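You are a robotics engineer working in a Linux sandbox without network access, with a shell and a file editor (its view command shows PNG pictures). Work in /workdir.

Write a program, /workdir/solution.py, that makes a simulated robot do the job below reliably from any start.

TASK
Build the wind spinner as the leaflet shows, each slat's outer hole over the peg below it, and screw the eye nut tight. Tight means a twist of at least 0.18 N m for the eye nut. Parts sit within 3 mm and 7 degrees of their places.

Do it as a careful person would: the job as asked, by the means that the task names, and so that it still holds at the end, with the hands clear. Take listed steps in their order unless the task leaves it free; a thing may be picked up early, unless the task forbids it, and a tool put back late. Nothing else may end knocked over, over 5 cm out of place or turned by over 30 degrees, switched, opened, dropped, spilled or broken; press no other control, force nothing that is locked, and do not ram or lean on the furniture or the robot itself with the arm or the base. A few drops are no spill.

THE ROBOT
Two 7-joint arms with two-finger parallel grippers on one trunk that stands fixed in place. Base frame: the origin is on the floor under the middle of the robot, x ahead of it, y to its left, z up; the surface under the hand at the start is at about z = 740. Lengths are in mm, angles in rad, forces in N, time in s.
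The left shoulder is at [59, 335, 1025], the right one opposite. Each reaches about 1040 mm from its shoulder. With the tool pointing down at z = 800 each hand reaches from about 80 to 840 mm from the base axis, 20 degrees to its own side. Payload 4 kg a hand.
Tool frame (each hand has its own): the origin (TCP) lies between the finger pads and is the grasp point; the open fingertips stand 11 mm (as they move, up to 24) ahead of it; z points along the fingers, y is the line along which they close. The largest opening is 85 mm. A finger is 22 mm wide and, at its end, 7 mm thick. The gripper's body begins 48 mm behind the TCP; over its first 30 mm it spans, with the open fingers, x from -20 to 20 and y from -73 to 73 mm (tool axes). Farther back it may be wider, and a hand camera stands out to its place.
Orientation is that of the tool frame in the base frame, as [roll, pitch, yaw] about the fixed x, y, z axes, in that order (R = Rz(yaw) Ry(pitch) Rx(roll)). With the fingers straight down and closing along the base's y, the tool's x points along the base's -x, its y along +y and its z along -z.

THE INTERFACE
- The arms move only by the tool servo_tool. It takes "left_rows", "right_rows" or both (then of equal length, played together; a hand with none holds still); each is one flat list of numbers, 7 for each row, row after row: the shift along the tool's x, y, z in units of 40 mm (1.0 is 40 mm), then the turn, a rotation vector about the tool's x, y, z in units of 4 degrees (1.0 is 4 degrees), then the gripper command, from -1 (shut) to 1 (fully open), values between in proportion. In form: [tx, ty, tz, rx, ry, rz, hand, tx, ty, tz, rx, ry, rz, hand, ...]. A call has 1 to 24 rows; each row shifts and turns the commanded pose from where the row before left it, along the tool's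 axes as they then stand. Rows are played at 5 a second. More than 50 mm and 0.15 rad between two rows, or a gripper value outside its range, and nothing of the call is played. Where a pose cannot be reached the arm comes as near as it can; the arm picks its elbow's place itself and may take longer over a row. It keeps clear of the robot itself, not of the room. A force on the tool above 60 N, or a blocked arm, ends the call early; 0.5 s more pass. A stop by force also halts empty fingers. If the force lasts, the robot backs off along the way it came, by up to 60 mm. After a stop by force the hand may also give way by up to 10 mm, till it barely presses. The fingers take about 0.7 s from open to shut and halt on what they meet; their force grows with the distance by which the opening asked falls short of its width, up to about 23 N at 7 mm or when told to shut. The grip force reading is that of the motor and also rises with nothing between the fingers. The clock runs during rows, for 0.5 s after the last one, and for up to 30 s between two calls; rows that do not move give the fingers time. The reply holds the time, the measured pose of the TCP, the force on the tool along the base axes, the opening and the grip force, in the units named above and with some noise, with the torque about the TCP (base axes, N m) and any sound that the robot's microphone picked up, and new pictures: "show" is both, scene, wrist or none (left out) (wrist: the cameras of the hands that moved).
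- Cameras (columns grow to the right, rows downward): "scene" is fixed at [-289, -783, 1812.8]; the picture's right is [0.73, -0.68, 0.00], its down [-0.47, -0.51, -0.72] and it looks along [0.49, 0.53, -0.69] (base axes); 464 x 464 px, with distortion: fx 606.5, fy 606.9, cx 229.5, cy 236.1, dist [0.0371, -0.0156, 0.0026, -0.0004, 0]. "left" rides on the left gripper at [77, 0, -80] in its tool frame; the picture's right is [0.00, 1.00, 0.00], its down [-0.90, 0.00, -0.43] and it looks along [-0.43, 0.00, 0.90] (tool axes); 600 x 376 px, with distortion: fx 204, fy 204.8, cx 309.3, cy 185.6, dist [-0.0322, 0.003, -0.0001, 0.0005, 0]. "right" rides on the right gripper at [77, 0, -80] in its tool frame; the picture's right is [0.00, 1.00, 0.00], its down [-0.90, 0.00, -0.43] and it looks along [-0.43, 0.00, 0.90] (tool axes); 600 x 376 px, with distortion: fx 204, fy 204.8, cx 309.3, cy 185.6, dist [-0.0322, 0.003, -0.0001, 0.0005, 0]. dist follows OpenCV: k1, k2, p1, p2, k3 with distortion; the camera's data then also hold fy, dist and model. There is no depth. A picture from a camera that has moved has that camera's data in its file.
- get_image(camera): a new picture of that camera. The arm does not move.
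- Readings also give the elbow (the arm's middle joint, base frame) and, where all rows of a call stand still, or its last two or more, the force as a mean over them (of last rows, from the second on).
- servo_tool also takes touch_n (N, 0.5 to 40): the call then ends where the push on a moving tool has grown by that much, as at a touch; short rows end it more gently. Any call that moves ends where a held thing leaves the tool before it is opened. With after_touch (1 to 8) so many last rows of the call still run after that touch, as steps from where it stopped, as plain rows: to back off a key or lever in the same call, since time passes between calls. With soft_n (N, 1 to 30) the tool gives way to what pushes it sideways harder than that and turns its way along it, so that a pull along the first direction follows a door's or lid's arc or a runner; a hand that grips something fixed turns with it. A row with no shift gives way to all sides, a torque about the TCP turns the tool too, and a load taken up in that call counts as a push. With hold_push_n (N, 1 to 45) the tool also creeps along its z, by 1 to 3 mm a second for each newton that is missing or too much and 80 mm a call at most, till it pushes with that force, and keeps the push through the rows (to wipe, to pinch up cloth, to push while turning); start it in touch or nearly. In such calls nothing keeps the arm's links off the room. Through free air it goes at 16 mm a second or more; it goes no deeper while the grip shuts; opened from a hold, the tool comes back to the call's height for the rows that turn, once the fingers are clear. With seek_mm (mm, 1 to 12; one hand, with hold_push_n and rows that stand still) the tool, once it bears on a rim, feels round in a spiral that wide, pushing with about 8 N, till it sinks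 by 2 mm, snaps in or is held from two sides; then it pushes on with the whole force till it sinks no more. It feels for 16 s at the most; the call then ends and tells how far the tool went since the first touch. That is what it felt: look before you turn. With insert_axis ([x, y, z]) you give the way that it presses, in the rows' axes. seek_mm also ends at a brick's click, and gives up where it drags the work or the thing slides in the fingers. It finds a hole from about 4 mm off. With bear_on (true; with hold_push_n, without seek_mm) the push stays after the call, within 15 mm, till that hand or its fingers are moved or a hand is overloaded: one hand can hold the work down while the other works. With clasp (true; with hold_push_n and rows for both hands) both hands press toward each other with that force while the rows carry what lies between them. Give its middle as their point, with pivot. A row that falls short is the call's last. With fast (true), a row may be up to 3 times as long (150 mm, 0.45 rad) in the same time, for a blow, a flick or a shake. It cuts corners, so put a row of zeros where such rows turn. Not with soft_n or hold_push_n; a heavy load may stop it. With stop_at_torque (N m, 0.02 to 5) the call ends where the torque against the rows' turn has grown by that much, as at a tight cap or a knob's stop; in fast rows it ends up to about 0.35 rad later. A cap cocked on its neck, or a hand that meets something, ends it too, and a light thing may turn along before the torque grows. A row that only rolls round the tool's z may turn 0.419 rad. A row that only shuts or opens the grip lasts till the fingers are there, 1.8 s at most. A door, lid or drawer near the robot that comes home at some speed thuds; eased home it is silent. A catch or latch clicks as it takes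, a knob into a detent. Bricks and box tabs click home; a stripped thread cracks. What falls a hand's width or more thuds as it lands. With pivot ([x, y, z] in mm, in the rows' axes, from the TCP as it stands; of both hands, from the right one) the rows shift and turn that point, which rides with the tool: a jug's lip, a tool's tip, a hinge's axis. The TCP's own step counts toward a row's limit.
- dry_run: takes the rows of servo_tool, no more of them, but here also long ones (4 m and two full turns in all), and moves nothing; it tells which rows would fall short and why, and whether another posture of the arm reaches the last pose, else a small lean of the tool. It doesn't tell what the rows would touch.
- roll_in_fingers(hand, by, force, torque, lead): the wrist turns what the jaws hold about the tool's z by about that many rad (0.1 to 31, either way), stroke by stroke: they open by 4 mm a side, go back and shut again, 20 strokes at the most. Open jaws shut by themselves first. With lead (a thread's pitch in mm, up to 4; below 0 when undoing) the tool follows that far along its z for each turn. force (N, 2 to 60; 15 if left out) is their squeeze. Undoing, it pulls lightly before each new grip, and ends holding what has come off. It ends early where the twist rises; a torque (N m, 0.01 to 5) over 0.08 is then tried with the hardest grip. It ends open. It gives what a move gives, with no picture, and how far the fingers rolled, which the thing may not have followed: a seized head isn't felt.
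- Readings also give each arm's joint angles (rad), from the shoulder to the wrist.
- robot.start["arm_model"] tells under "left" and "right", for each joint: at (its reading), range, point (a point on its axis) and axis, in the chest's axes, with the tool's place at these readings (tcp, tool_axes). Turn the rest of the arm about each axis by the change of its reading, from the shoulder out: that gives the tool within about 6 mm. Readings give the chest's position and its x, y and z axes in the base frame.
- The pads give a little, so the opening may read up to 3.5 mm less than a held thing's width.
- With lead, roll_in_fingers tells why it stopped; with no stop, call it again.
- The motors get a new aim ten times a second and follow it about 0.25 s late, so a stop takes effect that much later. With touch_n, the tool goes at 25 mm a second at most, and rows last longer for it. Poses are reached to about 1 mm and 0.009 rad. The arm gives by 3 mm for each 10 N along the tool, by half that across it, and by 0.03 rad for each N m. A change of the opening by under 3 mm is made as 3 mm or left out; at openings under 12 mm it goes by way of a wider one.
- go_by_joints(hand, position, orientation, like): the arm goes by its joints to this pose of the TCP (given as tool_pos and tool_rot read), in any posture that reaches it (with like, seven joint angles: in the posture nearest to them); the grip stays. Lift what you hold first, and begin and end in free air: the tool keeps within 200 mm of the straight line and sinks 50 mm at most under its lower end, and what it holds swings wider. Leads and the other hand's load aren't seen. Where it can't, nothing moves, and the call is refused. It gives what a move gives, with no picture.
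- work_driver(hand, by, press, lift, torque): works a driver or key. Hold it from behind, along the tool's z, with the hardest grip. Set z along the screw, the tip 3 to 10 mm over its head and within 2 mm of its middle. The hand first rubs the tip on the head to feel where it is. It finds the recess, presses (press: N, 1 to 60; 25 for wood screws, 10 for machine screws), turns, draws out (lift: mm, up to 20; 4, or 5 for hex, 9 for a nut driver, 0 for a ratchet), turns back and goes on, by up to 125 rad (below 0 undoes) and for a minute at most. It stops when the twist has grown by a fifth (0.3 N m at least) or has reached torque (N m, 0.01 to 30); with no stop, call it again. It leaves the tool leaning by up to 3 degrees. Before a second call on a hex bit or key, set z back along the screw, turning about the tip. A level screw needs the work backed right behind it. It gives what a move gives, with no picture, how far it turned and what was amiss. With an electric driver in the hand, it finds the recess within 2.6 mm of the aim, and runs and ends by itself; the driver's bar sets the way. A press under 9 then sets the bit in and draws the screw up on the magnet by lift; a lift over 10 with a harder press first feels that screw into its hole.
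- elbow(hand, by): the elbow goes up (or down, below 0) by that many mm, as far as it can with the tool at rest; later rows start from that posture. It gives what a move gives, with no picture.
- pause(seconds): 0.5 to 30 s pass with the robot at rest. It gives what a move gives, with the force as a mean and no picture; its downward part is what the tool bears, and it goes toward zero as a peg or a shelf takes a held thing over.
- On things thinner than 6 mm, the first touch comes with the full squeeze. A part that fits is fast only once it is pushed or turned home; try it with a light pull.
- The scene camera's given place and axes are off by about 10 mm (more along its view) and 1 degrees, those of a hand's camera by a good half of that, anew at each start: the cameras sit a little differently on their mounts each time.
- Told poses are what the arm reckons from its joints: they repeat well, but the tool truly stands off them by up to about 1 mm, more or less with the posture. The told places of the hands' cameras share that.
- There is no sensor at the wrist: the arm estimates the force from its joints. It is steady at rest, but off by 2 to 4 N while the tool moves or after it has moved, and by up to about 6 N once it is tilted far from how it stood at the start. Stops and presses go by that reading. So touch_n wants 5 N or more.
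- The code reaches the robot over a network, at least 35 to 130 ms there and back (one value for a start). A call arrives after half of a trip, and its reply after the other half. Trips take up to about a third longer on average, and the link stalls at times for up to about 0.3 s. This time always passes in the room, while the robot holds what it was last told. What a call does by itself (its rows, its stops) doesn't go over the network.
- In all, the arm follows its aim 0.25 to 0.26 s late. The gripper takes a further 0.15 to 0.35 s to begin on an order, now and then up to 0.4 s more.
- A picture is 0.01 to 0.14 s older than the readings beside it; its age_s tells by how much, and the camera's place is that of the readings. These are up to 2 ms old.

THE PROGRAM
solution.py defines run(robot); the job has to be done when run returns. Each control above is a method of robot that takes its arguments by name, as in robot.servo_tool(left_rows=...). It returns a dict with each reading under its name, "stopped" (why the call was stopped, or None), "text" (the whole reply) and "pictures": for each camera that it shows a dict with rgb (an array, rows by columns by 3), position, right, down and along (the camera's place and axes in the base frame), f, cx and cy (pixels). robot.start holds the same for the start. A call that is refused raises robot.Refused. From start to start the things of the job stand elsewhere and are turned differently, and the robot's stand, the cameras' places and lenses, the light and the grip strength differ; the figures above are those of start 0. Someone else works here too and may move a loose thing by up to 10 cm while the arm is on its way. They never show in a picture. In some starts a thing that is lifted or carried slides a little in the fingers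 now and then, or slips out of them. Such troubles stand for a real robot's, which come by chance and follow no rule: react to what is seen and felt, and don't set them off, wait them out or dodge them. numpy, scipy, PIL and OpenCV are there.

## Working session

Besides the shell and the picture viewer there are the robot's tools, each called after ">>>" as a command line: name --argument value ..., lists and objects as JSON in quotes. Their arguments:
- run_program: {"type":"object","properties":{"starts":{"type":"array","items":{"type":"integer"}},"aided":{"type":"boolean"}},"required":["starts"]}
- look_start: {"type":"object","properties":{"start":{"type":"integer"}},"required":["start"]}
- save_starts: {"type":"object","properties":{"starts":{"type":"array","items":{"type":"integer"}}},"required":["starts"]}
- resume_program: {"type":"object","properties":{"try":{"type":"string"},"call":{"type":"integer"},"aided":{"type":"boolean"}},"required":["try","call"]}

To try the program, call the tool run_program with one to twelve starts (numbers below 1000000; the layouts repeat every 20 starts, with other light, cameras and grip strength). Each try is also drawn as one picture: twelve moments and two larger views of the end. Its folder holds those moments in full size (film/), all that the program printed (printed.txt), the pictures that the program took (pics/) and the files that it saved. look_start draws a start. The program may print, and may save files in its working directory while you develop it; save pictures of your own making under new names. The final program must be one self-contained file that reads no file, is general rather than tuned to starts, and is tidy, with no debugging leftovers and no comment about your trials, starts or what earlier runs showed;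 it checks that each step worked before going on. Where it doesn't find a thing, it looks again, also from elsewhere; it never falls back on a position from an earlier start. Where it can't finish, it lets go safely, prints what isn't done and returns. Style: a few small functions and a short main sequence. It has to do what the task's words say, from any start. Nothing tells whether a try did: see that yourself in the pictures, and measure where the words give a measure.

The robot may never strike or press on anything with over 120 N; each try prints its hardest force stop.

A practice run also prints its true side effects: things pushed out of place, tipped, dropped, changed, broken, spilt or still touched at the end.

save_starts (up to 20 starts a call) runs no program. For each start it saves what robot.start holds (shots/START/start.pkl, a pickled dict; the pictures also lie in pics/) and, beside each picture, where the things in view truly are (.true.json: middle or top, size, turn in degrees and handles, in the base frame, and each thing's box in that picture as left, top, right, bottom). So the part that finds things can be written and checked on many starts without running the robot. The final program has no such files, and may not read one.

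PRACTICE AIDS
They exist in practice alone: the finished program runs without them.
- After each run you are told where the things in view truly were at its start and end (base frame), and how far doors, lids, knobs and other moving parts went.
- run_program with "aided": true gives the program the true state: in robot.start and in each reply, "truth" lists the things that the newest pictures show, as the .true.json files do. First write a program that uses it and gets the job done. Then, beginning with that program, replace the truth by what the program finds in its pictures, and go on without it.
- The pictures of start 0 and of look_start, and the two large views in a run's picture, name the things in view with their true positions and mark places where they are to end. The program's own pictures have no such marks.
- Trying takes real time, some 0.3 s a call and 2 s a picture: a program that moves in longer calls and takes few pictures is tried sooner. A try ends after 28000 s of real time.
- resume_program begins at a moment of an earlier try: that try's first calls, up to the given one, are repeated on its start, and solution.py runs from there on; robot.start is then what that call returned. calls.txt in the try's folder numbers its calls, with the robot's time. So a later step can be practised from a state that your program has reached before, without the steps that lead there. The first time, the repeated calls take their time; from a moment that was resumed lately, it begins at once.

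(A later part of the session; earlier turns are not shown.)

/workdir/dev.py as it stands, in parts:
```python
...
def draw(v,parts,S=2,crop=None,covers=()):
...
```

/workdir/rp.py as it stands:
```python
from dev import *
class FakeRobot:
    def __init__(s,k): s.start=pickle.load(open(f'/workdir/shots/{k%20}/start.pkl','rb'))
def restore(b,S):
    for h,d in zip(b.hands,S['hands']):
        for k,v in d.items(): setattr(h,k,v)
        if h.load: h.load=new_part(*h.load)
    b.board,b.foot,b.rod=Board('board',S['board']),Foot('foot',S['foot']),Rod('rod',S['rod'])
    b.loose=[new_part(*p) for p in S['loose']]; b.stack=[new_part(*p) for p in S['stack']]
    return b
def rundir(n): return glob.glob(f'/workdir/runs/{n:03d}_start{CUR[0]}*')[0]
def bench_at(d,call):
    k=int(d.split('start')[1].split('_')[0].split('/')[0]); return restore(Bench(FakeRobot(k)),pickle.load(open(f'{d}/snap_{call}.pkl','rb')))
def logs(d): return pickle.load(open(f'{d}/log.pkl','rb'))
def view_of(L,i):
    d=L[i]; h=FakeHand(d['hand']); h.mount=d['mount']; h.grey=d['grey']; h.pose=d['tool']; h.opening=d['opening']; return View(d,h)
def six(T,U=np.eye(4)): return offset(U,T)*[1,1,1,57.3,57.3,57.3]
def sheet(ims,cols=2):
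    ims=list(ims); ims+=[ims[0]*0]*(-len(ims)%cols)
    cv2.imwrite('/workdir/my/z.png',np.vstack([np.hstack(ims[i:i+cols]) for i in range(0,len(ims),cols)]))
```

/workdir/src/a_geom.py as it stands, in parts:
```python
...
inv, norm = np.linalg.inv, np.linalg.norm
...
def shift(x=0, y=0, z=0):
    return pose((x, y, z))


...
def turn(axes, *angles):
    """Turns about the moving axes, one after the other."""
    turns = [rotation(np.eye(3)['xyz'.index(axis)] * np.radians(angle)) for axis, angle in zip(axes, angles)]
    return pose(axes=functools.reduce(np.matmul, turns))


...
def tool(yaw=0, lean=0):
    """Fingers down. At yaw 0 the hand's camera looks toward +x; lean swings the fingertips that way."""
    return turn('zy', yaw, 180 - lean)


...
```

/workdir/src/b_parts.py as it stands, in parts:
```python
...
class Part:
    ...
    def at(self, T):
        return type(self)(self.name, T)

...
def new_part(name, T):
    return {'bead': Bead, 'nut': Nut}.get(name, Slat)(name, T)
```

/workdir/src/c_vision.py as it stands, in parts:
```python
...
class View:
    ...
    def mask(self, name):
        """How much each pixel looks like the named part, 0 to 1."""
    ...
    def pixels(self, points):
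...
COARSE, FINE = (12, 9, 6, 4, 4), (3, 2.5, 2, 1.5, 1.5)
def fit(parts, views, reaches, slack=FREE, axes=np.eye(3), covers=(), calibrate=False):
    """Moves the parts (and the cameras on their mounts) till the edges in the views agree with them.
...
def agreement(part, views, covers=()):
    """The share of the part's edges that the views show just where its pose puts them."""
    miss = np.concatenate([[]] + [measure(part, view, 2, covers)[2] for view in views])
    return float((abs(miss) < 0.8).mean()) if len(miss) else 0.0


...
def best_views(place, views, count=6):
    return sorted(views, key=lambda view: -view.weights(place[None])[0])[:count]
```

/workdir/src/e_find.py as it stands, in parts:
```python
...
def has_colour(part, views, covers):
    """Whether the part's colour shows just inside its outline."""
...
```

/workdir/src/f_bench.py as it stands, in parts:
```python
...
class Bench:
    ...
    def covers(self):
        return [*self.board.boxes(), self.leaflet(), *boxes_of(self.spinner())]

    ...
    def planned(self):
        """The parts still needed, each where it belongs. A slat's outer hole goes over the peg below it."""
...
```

```bash
cd /workdir; cat > t25.py <<'E'
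from rp import *
d='runs/033_start46'; L=logs(d)
print([(i,l['call']) for i,l in enumerate(L)][:80])
b=bench_at(d,30)
p=[p for p in b.loose if p.name=='yellow' and p.T[1,3]<0][0]
flat=p.at(shift(607.41,-330.57,754.32)@turn('z',-89.9))
V=[view_of(L,i) for i in range(14)]
for v,l in zip(V,L): v.hand.mount=b.hands[l['hand']=='right'].mount
near=best_views(p.T[:3,3],V)
print(agreement(p,near,b.covers()),agreement(flat,near,b.covers()))
ims=[]
for v in near:
    c=v.pixels(p.T[None,:3,3])[0].astype(int); x0=int(np.clip(c[0]-70,0,460)); y0=int(np.clip(c[1]-60,0,256))
    a=draw(v,[p],3,(x0,y0,x0+140,y0+120)); bb=draw(v,[flat],3,(x0,y0,x0+140,y0+120))
    m=cv2.resize((v.mask('yellow')[y0:y0+120,x0:x0+140]*255).astype(np.uint8),None,fx=3,fy=3)
    ims+=[a,bb,np.dstack([m]*3)]
    print(v.eye,agreement(p,[v]),agreement(flat,[v]))
sheet(ims[:12],3)
E
python t25.py
```

```text
[(0, 3), (1, 5), (2, 7), (3, 9), (4, 11), (5, 13), (6, 15), (7, 18), (8, 20), (9, 22), (10, 24), (11, 26), (12, 28), (13, 30), (14, 35), (15, 43), (16, 45), (17, 53), (18, 59), (19, 65), (20, 67), (21, 69), (22, 71), (23, 73), (24, 75), (25, 77), (26, 80), (27, 82), (28, 84), (29, 86), (30, 88), (31, 90), (32, 92), (33, 97), (34, 107), (35, 109), (36, 118), (37, 122), (38, 128), (39, 130), (40, 132), (41, 134), (42, 136), (43, 138), (44, 140), (45, 143), (46, 145), (47, 147), (48, 149), (49, 151), (50, 153), (51, 155), (52, 158), (53, 162), (54, 166), (55, 170), (56, 174), (57, 180), (58, 182), (59, 184), (60, 186), (61, 188), (62, 190), (63, 192), (64, 195), (65, 197), (66, 199), (67, 201), (68, 203), (69, 205), (70, 207), (71, 212), (72, 225), (73, 227), (74, 236), (75, 240), (76, 257), (77, 262), (78, 264), (79, 266)]
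0.7046263345195729 0.9766081871345029
[ 475.14 -281.98 1079.67] 0.6 0.9923076923076923
[ 505.99 -253.48 1100.79] 0.96 0.97
[ 401.76 -164.86 1097.  ] 0.5060240963855421 0.9642857142857143
[ 330.79  224.82 1142.91] 0.0 0.0
[ 302.48  257.91 1107.1 ] 0.0 0.0
[ 427.64  227.39 1106.3 ] 0.0 0.0
```

View /workdir/my/z.png

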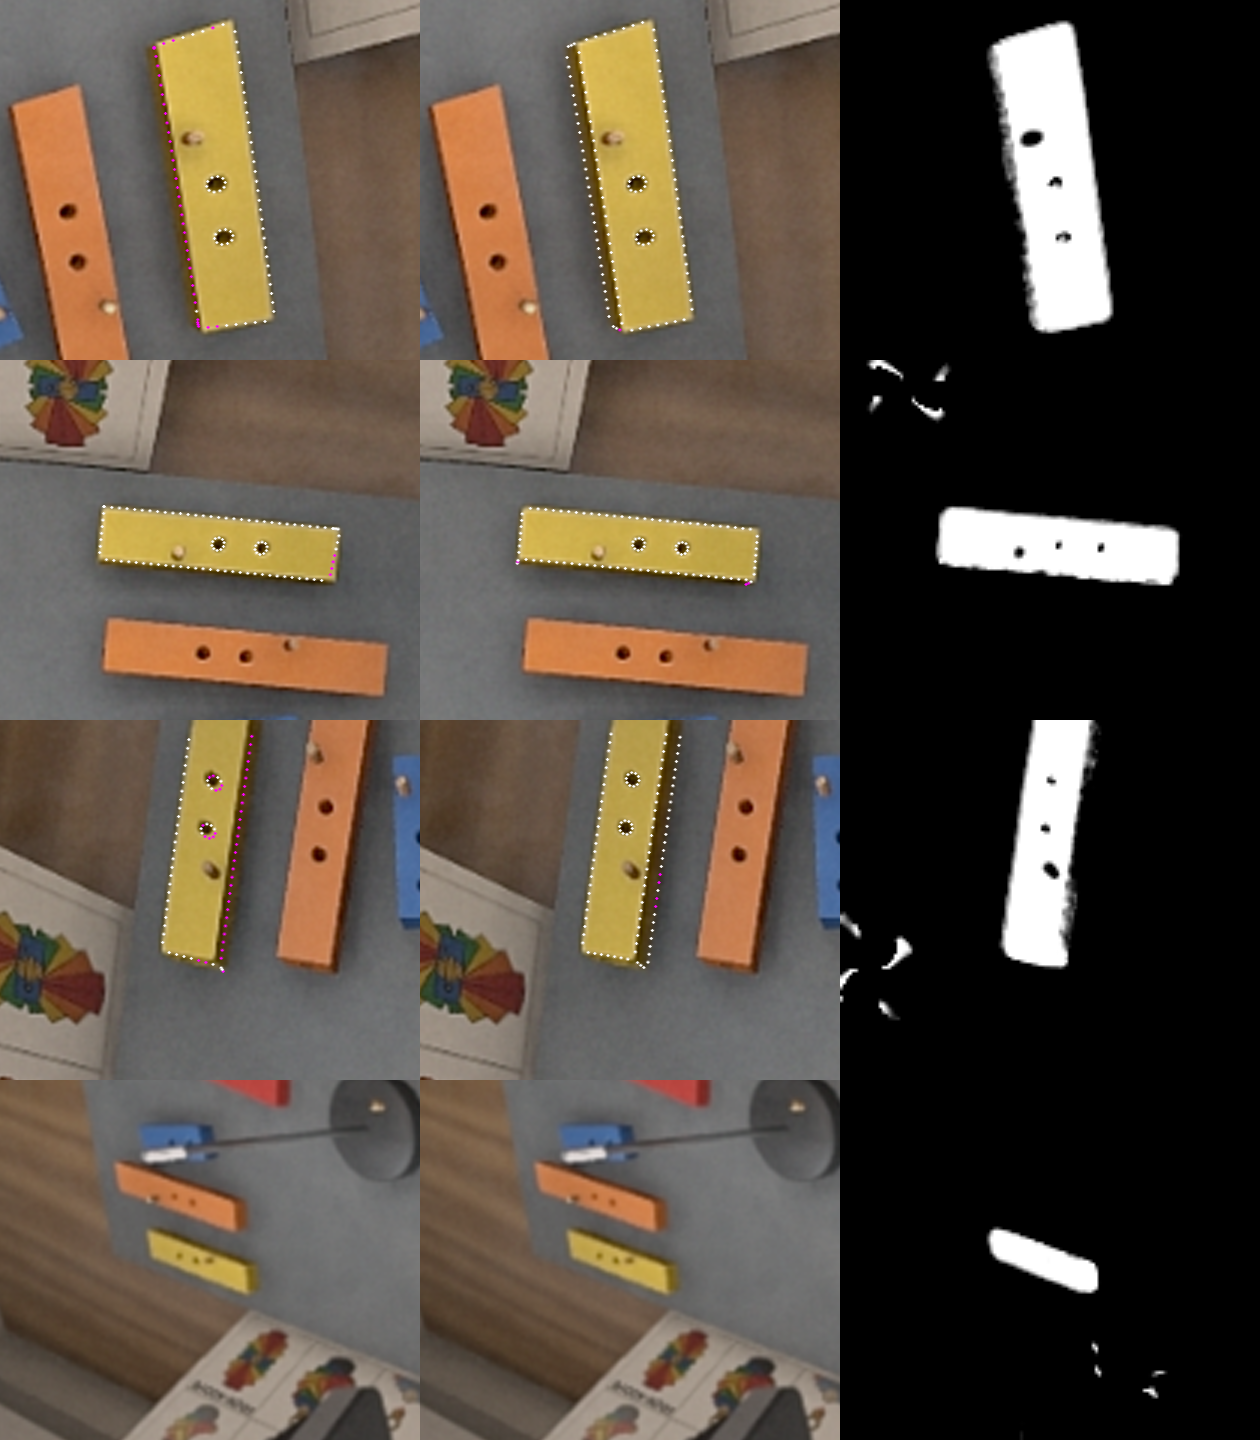

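```bash
cd /workdir; grep -n -A14 '^\[274 ' runs/033_start43/printed.txt | cut -c1-220; sed -n '285,312p' runs/033_start43/trace.txt | cut -c1-230; echo; grep -B3 -A8 '^\[176 ' runs/033_start41/printed.txt | cut -c1-200;  grep -B8 -A4 'Trying again: the hand cannot' runs/033_start46/printed.txt | cut -c1-200; grep -B8 -A4 'Trying again: the part has slipped' runs/033_start46/printed.txt | cut -c1-200 | tail -14
```

```text
73:[274 648s r688] REFUSED go_by_joints it found no way there; nothing moved
74-[279 658s r701]    look 59 inhand [ 0.38  1.11  0.46 -0.54  0.17 -0.06] ag 0.91
75-[281 660s r704]    look 60 inhand [-0.21  0.07 -0.01  0.04 -0.01  0.06] ag 0.94
76-[281 660s r704]    follow True rod moved [-0.35 -0.03] rod-top [-0.23  0.33] turn -0.0
77-[283 663s r707]    on rod; probe [0. 0.] l p[405.9 182.2 952.8] F[-0.4 -0.1 -2.2] M[ 0.  -0.1  0.3] op27.9 gf36.8 
78-Trying again: the part does not sink to its place.
79-[297 687s r822]   lay down
80-[308 705s r844]   laid orange [463.64 350.74 753.99] h-134.9 t0.0
81-[339 786s r894]    inspect False NOT STACKED
82-[339 786s r894]    follow True rod moved [0.93 0.07] rod-top [0.54 0.13] turn -0.1
83-[339 786s r896]    inspect False NOT STACKED
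84-[339 786s r903] survey 6 of 6 foot [395.14 191.09 754.  ] h6.7 t0.0 ['nut [234.2  165.43 770.24] h-72.8 t132.8']
85-[339 786s r903] == step 6 orange
86-[339 786s r903]   pick orange [463.14 351.16 753.99] h-134.8 t0.0 left lean 25 w28 op44 r9.6
87-[349 829s r928]   picked True hover fix [ 0.04  0.53 -0.08  0.03 -0.02 -0.07] l p[492.9 381.  990.4] F[-1.2  0.1 -1. ] M[-0.07 -0.22  0.2 ] op27.9 gf36.6 
285 668.5 servo l n7 {'touch_n': 12} p[406.2 182.  886.3] r[179.6  25.2 -52.3] F[-1.   0.2 -1.1] M[-0.04 -0.07  0.39] op27.9 gf36.9 q[0.53 0.64 0.   1.61 0.16 1.31 0.31] stopped in row 7 (left hand): the force on the tool changed 
   not arrived: miss [-0.3   0.45 -7.26 -0.01  0.18 -0.03]
286 669.2 servo l n1 {'touch_n': 12} p[406.1 183.1 890.2] r[179.5  25.3 -50.6] F[-0.1 -0.4 -3. ] M[-0.04  0.07  0.1 ] op27.9 gf36.5 q[0.52 0.64 0.01 1.6  0.15 1.33 0.3 ] 
287 671.1 servo l n6 {'touch_n': 12} p[406.4 183.2 885.9] r[179.5  25.3 -50.5] F[-0.9 -0.1 -1.6] M[ 0.05 -0.08  0.27] op27.9 gf37.0 q[0.52 0.64 0.01 1.6  0.15 1.32 0.3 ] stopped in row 6 (left hand): the force on the tool changed 
   not arrived: miss [-0.18 -0.43 -6.86  0.01  0.06  0.09]
288 671.9 servo l n1 {'touch_n': 12} p[405.6 181.9 889.9] r[179.4  25.4 -54.4] F[-0.2 -1.2 -2.3] M[0.09 0.14 0.25] op27.9 gf37.4 q[ 0.53  0.63 -0.01  1.61  0.17  1.32  0.33] 
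289 673.8 servo l n6 {'touch_n': 12} p[405.3 182.  886.1] r[179.4  25.3 -54.3] F[-0.9 -0.3 -1.5] M[-0.13  0.05  0.27] op27.9 gf36.8 q[ 0.53  0.64 -0.01  1.61  0.17  1.31  0.33] stopped in row 6 (left hand): the force on the tool c
   not arrived: miss [ 0.27  0.15 -7.06  0.03 -0.06 -0.12]
290 674.6 servo l n1 {'touch_n': 12} p[406.  183.  890.3] r[179.5  25.3 -48.5] F[ 0.2 -1.  -2.8] M[-0.1  -0.13  0.03] op27.9 gf36.8 q[0.51 0.64 0.01 1.59 0.13 1.33 0.28] 
291 676.4 servo l n6 {'touch_n': 12} p[406.  182.9 886.3] r[179.5  25.3 -48.5] F[-0.6  0.1 -0.9] M[-0.09 -0.22  0.24] op27.9 gf36.2 q[0.51 0.65 0.01 1.59 0.13 1.33 0.28] stopped in row 6 (left hand): the force on the tool changed 
   not arrived: miss [ 0.52  0.2  -7.26 -0.04  0.02  0.09]
292 677.1 servo l n1 {'touch_n': 12} p[405.4 181.6 889.8] r[179.4  25.3 -56.6] F[-1.2  0.3 -2. ] M[ 0.   -0.06  0.2 ] op27.9 gf36.9 q[ 0.53  0.63 -0.02  1.61  0.19  1.31  0.35] 
293 679.0 servo l n6 {'touch_n': 12} p[405.5 181.5 886. ] r[179.3  25.3 -56.5] F[-1.1 -0.5 -0.9] M[0.1  0.02 0.29] op27.9 gf37.0 q[ 0.53  0.64 -0.02  1.62  0.19  1.31  0.35] stopped in row 6 (left hand): the force on the tool chan
   not arrived: miss [-0.26  0.35 -6.96  0.08 -0.14  0.01]
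294 679.8 servo l n1 {'touch_n': 12} p[406.2 182.6 890.1] r[179.4  25.3 -52.6] F[-0.3 -0.6 -2. ] M[0.1  0.14 0.12] op27.9 gf36.9 q[ 0.52  0.63 -0.01  1.6   0.16  1.32  0.31] 
295 681.6 servo l n6 {'touch_n': 12} p[405.9 182.6 886.3] r[179.5  25.3 -52.7] F[-0.3 -0.9 -1.9] M[0.13 0.06 0.19] op27.9 gf36.4 q[ 0.52  0.64 -0.01  1.61  0.17  1.31  0.31] stopped in row 6 (left hand): the force on the tool chan
   not arrived: miss [ 0.   -0.15 -7.26  0.01  0.06  0.33]
296 686.2 servo l n3 {'touch_n': 15} p[405.5 182.5 986.6] r[179.4  25.3 -52.2] F[-1.3 -0.7 -2.6] M[ 0.02 -0.19  0.04] op27.9 gf36.7 q[ 0.52  0.52 -0.02  1.46  0.16  1.58  0.35] 
297 687.1 servo r n2  p[ 379.6 -519.8 1130.5] r[180.    0.2  60. ] F[ 0.5 -0.1  0. ] M[0.1  0.07 0.  ] op85.3 gf0.0 q[-0.51  0.14  0.03  1.44 -0.    1.57  1.59] 
298 688.9 go_by r n0  p[ 380.  -520.3 1059.8] r[-179.8    0.2   60. ] F[0.7 0.9 2.1] M[0.06 0.26 0.35] op85.3 gf0.2 q[-0.51  0.16  0.03  1.64 -0.    1.35  1.59] 
299 689.6 servo l n1  p[ 405.5  182.6 1011.5] r[179.4  25.3 -52.2] F[-0.4 -0.3 -2.7] M[-0.01  0.07  0.2 ] op27.9 gf37.2 q[ 0.52  0.5  -0.02  1.41  0.16  1.65  0.36] 
300 692.8 go_by l n0  p[ 493.5  381.9 1010.9] r[179.3  25.4  45. ] F[ 0.2  0.  -1.2] M[-0.21 -0.25  0.25] op27.9 gf36.8 q[-0.27  0.61  0.01  1.22 -0.23  1.7  -0.49] 
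301 693.6 servo l n1  p[492.5 380.9 990.9] r[179.3  25.3  44.9] F[-0.9  0.2 -0.3] M[-0.15 -0.23  0.33] op27.9 gf36.7 q[-0.27  0.62  0.01  1.26 -0.22  1.65 -0.48] 
302 695.1 servo l n4  p[472.5 359.7 825.1] r[179.3  25.3  44.9] F[ 0.1  0.1 -1.2] M[-0.24  0.12  0.19] op27.9 gf37.0 q[-0.25  0.78 -0.    1.57 -0.25  1.19 -0.4 ] 
303 698.7 servo l n16 {'touch_n': 7} p[472.7 359.8 786.3] r[179.4  25.4  44.9] F[-0.7  0.2  0.4] M[-0.15 -0.05  0.25] op27.9 gf36.7 q[-0.25  0.84 -0.01  1.59 -0.26  1.11 -0.38] stopped in row 15 (left hand): the force on the tool 
   not arrived: miss [-0.43 -0.01 -9.26  0.09 -0.   -0.02]
304 699.9 servo l n1  p[472.7 359.8 786.3] r[179.4  25.4  44.9] F[-0.6  0.3  0. ] M[-0.18 -0.08  0.27] op43.9 gf0.0 q[-0.25  0.84 -0.    1.59 -0.26  1.11 -0.38] 
305 700.8 servo l n2  p[493.2 381.7 849.5] r[179.4  25.3  44.9] F[-1.3  1.8 -0.6] M[-0.53 -0.19  0.4 ] op43.9 gf0.1 q[-0.27  0.78  0.01  1.45 -0.23  1.3  -0.4 ] 

[171 408s r425]    look 44 inhand [-0.56 -0.24  0.07 -0.09  0.08 -0.05] ag 0.85
[171 408s r426]    follow True rod moved [1.   1.68] rod-top [0.45 0.99] turn -0.0
[173 412s r432]    on rod; probe [0. 0.] l p[414.  -66.3 954. ] F[ 2.  -0.3  3.1] M[-0.09  0.15  0.15] op28.1 gf20.8 
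[176 419s r463]    set down; calls 3 height 0.3 l p[414.1 -66.1 843.8] F[ 1.7 -1.2  3.2] M[-0.13  0.34  0.16] op28.1 gf21.2 
[180 423s r468]    inspect False NOT STACKED
Trying again: the part is not on the rod.
[214 510s r523]    see orange [ 2.46  0.57 -0.77 -0.49 -0.24  0.09] 0.92
[214 510s r523]    follow True rod moved [-0.99 -1.39] rod-top [0.36 0.76] turn -0.1
[214 510s r528] survey 8 of 8 foot [421.39 -57.94 754.27] h-17.0 t0.0 ['blue [574.55 386.16 739.28] h-4.1 t0.0', 'nut [305.26  48.19 768.34] h18.3 t105.7']
[214 510s r528] == step 4 red
[214 510s r529]   pick red [ 374.96 -289.9   754.28] h90.0 t0.0 right lean 25 w28 op44 r9.7
[223 532s r549]   picked True hover fix [ 0.79 -0.29 -0.05  0.03  0.22 -0.08] r p[ 375.  -330.8  990.4] F[-0.7 -1.9 -3.3] M[ 0.5  -0.08 -0.23] op28.1 gf20.8 
[227 595s r570]    look 73 inhand [-0.25  0.02 -0.17 -0.01 -0.09  0.06] ag 0.87
[227 595s r570]    follow True rod moved [-0.14  0.14] rod-top [-0.16  0.03] turn -0.2
[229 598s r574]    on rod; probe [0. 0.] r p[ 416.1 -117.3  955.3] F[-2.1 -0.8 -0.5] M[ 0.06 -0.27 -0.07] op28.0 gf40.7 
[232 606s r588]    set down; calls 3 height 0.6 r p[ 416.3 -117.   833. ] F[-1.8 -0.1  1.8] M[-0.13 -0.12 -0.11] op28.0 gf40.6 
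[236 611s r594]    see yellow [ 0.4   0.12  0.9  -0.11 -0.1   0.51] 0.98
[237 613s r594] == step 3 orange
[237 613s r595]   pick orange [ 547.28 -350.58  754.32] h90.0 t0.0 right lean 35 w28 op44 r8.3
[246 629s r611]   picked True hover fix [-0.73  0.06  0.1   0.04 -0.08 -0.01] r p[ 547.2 -295.4  989.2] F[0.6 0.2 1.3] M[-0.03 -0.06 -0.11] op28.0 gf40.5 
Trying again: the hand cannot bring the part to the rod.
[247 630s r612]   lay down
[259 655s r641]   laid orange [ 527.33 -238.91  754.32] h-90.0 t0.0
[289 738s r698]    inspect False NOT STACKED
[289 738s r698]    follow True rod moved [ 0.31 -0.13] rod-top [-0.2   0.14] turn 0.3
--
[648 1508s r1641]    follow True rod moved [-0.27  0.3 ] rod-top [0.23 0.51] turn 0.1
[650 1511s r1651]    on rod; probe [ 0. -0.] l p[ 435.7 -114.1  950.9] F[-0.1  0.4  0.3] M[ 0.   -0.11  0.07] op27.7 gf41.2 
[653 1515s r1676]    set down; calls 3 height -0.3 l p[ 435.5 -114.1  932.3] F[-0.1 -0.3  0.9] M[ 0.05 -0.12  0.07] op27.7 gf40.9 
[654 1516s r1686]       borne -0.07
[657 1519s r1688]    see bead [ 0.47  0.15 -0.34 -0.14 -0.61 -0.01] 0.86
[658 1520s r1689] == step 11 nut
[658 1520s r1689]   pick nut [566.18 199.35 754.32] h44.6 t0.0 left lean 0 w6.4 op22.4 r9.4
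[667 1540s r1714]   picked True hover fix [-0.2   0.19 -0.06 -0.37 -0.02  0.02] l p[565.6 199.7 990.2] F[ 0.8 -1.5 -0.9] M[ 0.36  0.08 -0.04] op6.7 gf40.5 
Trying again: the part has slipped in the fingers.
[672 1556s r1732]   lay down
[683 1574s r1761]   laid nut [446.74 200.58 754.33] h-134.4 t0.0
[714 1658s r1819]    inspect False NOT STACKED
[714 1658s r1819]    follow True rod moved [ 0.59 -0.82] rod-top [-0.  0.] turn -0.0
```

```bash
cd /workdir; cat > t26.py <<'E'
from rp import *
ims=[]
for d,call,snap in (('runs/033_start41',180,155),('runs/033_start46',318,289)):
    L=logs(d); b=bench_at(d,snap)
    i=max(i for i,l in enumerate(L) if l['call']<=call); v=view_of(L,i)
    seat=b.planned()[0]; cov=b.covers()
    p=seat.at(seat.T); fit([p],[v],COARSE[2:]+FINE,(2,2,5,2,2,10),covers=cov)
    print(i,six(inv(seat.T)@p.T),agreement(p,[v],cov),has_colour(p,[v],cov),agreement(seat,[v],cov))
    ims+=[draw(v,[p],3,(150,60,450,300),cov),cv2.resize(np.dstack([(v.mask('orange')*255).astype(np.uint8)]*3)[60:300,150:450],None,fx=3,fy=3)]
sheet(ims,2)
E
python t26.py
```

```text
45 [-0.72 -0.1   0.07 -0.32 -0.08  0.03] 0.9595959595959596 False 0.81
94 [-0.02  0.28  0.14  0.02 -0.04  0.35] 0.978494623655914 False 0.978021978021978
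```

View /workdir/my/z.png

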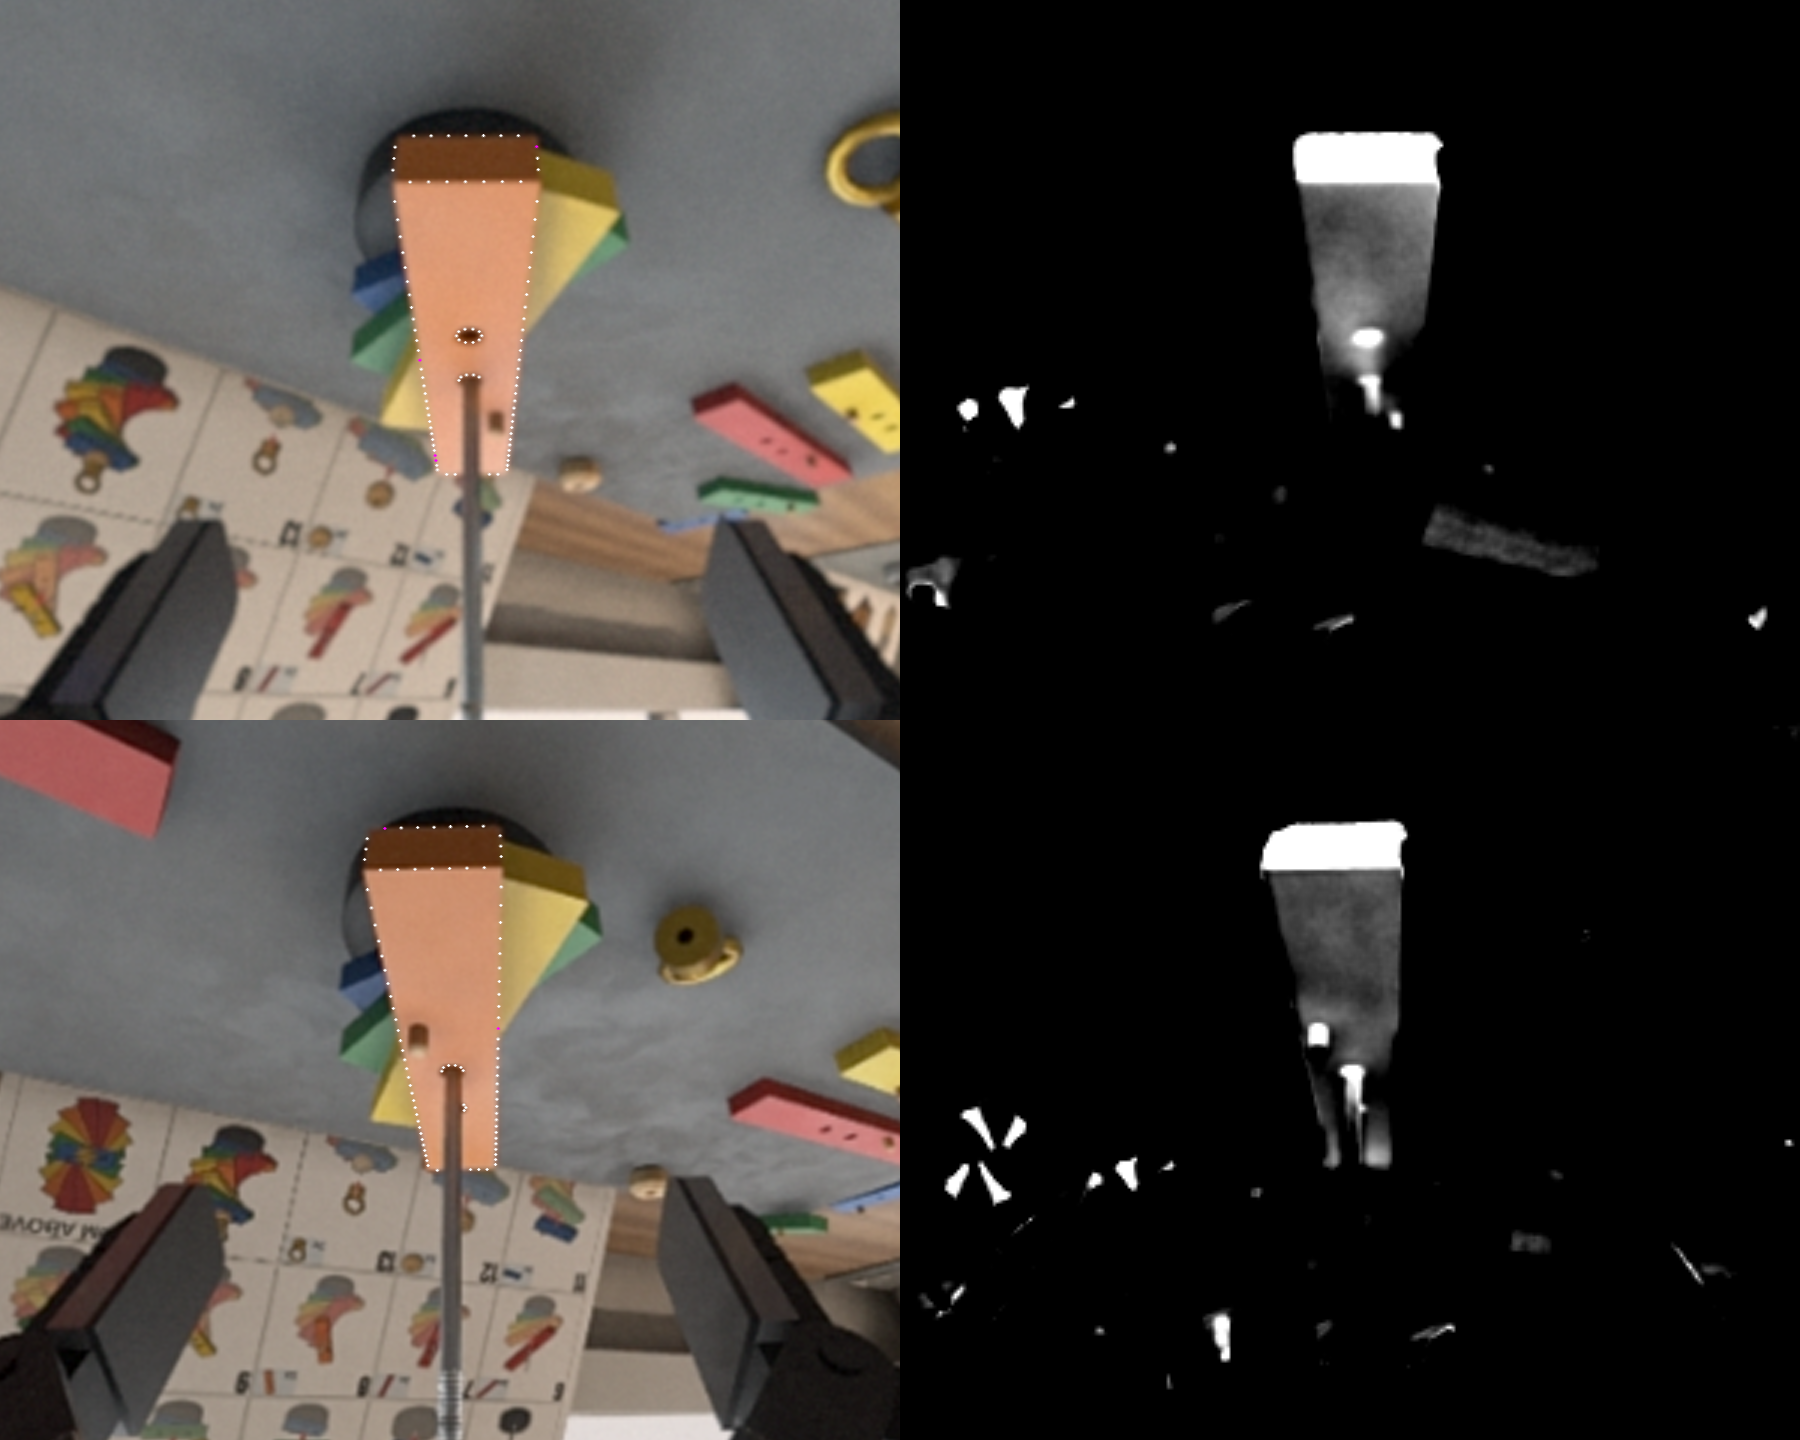

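```bash
cd /workdir; python - <<'E'
from rp import *
d='runs/033_start46'; L=logs(d)
ii=[i for i,l in enumerate(L) if 665<l['call']<740 and l['load']]
print([(i,L[i]['call']) for i in ii])
ims=[]
for i in ii[:3]:
    v=view_of(L,i); p=new_part(L[i]['load'],v.tool@L[i]['grip'])
    print(agreement(p,[v]), L[i]['opening'])
    ims.append(draw(v,[p],3,(210,90,410,290)))
sheet(ims,3)
E
grep -e '^66[5-9] ' -e '^67[0-3] ' runs/033_start46/trace.txt | cut -c1-200
```

```text
[(165, 671), (182, 728), (183, 730)]
0.5 6.7
1.0 6.7
1.0 6.7
665 1536.6 servo l n1  p[566.3 199.4 793.9] r[-179.5    0.  -135.3] F[ 1.9 -1.4  0.7] M[0.23 0.23 0.02] op6.7 gf40.8 q[ 0.23  0.78 -0.03  1.56  0.02  0.79  2.1 ] 
666 1538.8 servo l n1 {'touch_n': 15} p[565.9 199.6 834.1] r[-179.4    0.  -135.3] F[ 2.5 -0.1  0.3] M[0.1  0.16 0.  ] op6.7 gf40.5 q[ 0.24  0.72 -0.01  1.54  0.    0.88  2.11] 
667 1540.3 servo l n4  p[565.6 199.7 990.2] r[-179.5    0.  -135.3] F[ 0.8 -1.5 -0.9] M[ 0.36  0.08 -0.04] op6.7 gf40.5 q[ 0.22  0.55 -0.04  1.3   0.02  1.29  2.1 ] 
668 1541.2 servo l n1  p[ 564.9  200.  1014.3] r[-179.5    0.  -135.3] F[ 1.  -1.5 -0.9] M[ 0.38  0.13 -0.09] op6.7 gf40.7 q[ 0.22  0.53 -0.04  1.25  0.02  1.36  2.1 ] 
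669 1553.0 go_by l n0  p[ 489.2 -158.1 1014.8] r[179.9  -0.1  52. ] F[ 1.4 -1.3 -0.3] M[ 0.3   0.16 -0.09] op6.7 gf41.0 q[ 0.85  0.94  0.03  0.47 -0.02  1.73 -1.75] 
670 1553.8 servo l n1  p[ 489.6 -157.4  998.7] r[179.8   0.   52. ] F[ 1.  -1.5  0.9] M[ 0.27  0.06 -0.06] op6.7 gf41.3 q[ 0.85  0.93  0.03  0.55 -0.02  1.66 -1.75] 
671 1554.5 servo l n1  p[ 489.8 -157.3  997.7] r[179.9  -0.1  52. ] F[ 0.9 -1.5  0.2] M[ 0.24  0.05 -0.07] op6.7 gf41.1 q[ 0.85  0.93  0.03  0.55 -0.02  1.66 -1.75] 
672 1555.8 servo r n2  p[ 379.5 -519.8 1130.2] r[-179.9    0.2   59.7] F[0.1 1.7 0.1] M[-0.1   0.   -0.19] op85.1 gf0.1 q[-0.54  0.14  0.    1.44  0.    1.57  1.58] 
673 1557.7 go_by r n0  p[ 380.5 -520.4 1059.5] r[-179.8    0.2   59.7] F[-1.1  1.   1.7] M[-0.05 -0.03  0.08] op85.1 gf0.1 q[-0.54  0.16 -0.    1.64  0.    1.35  1.58] 
```

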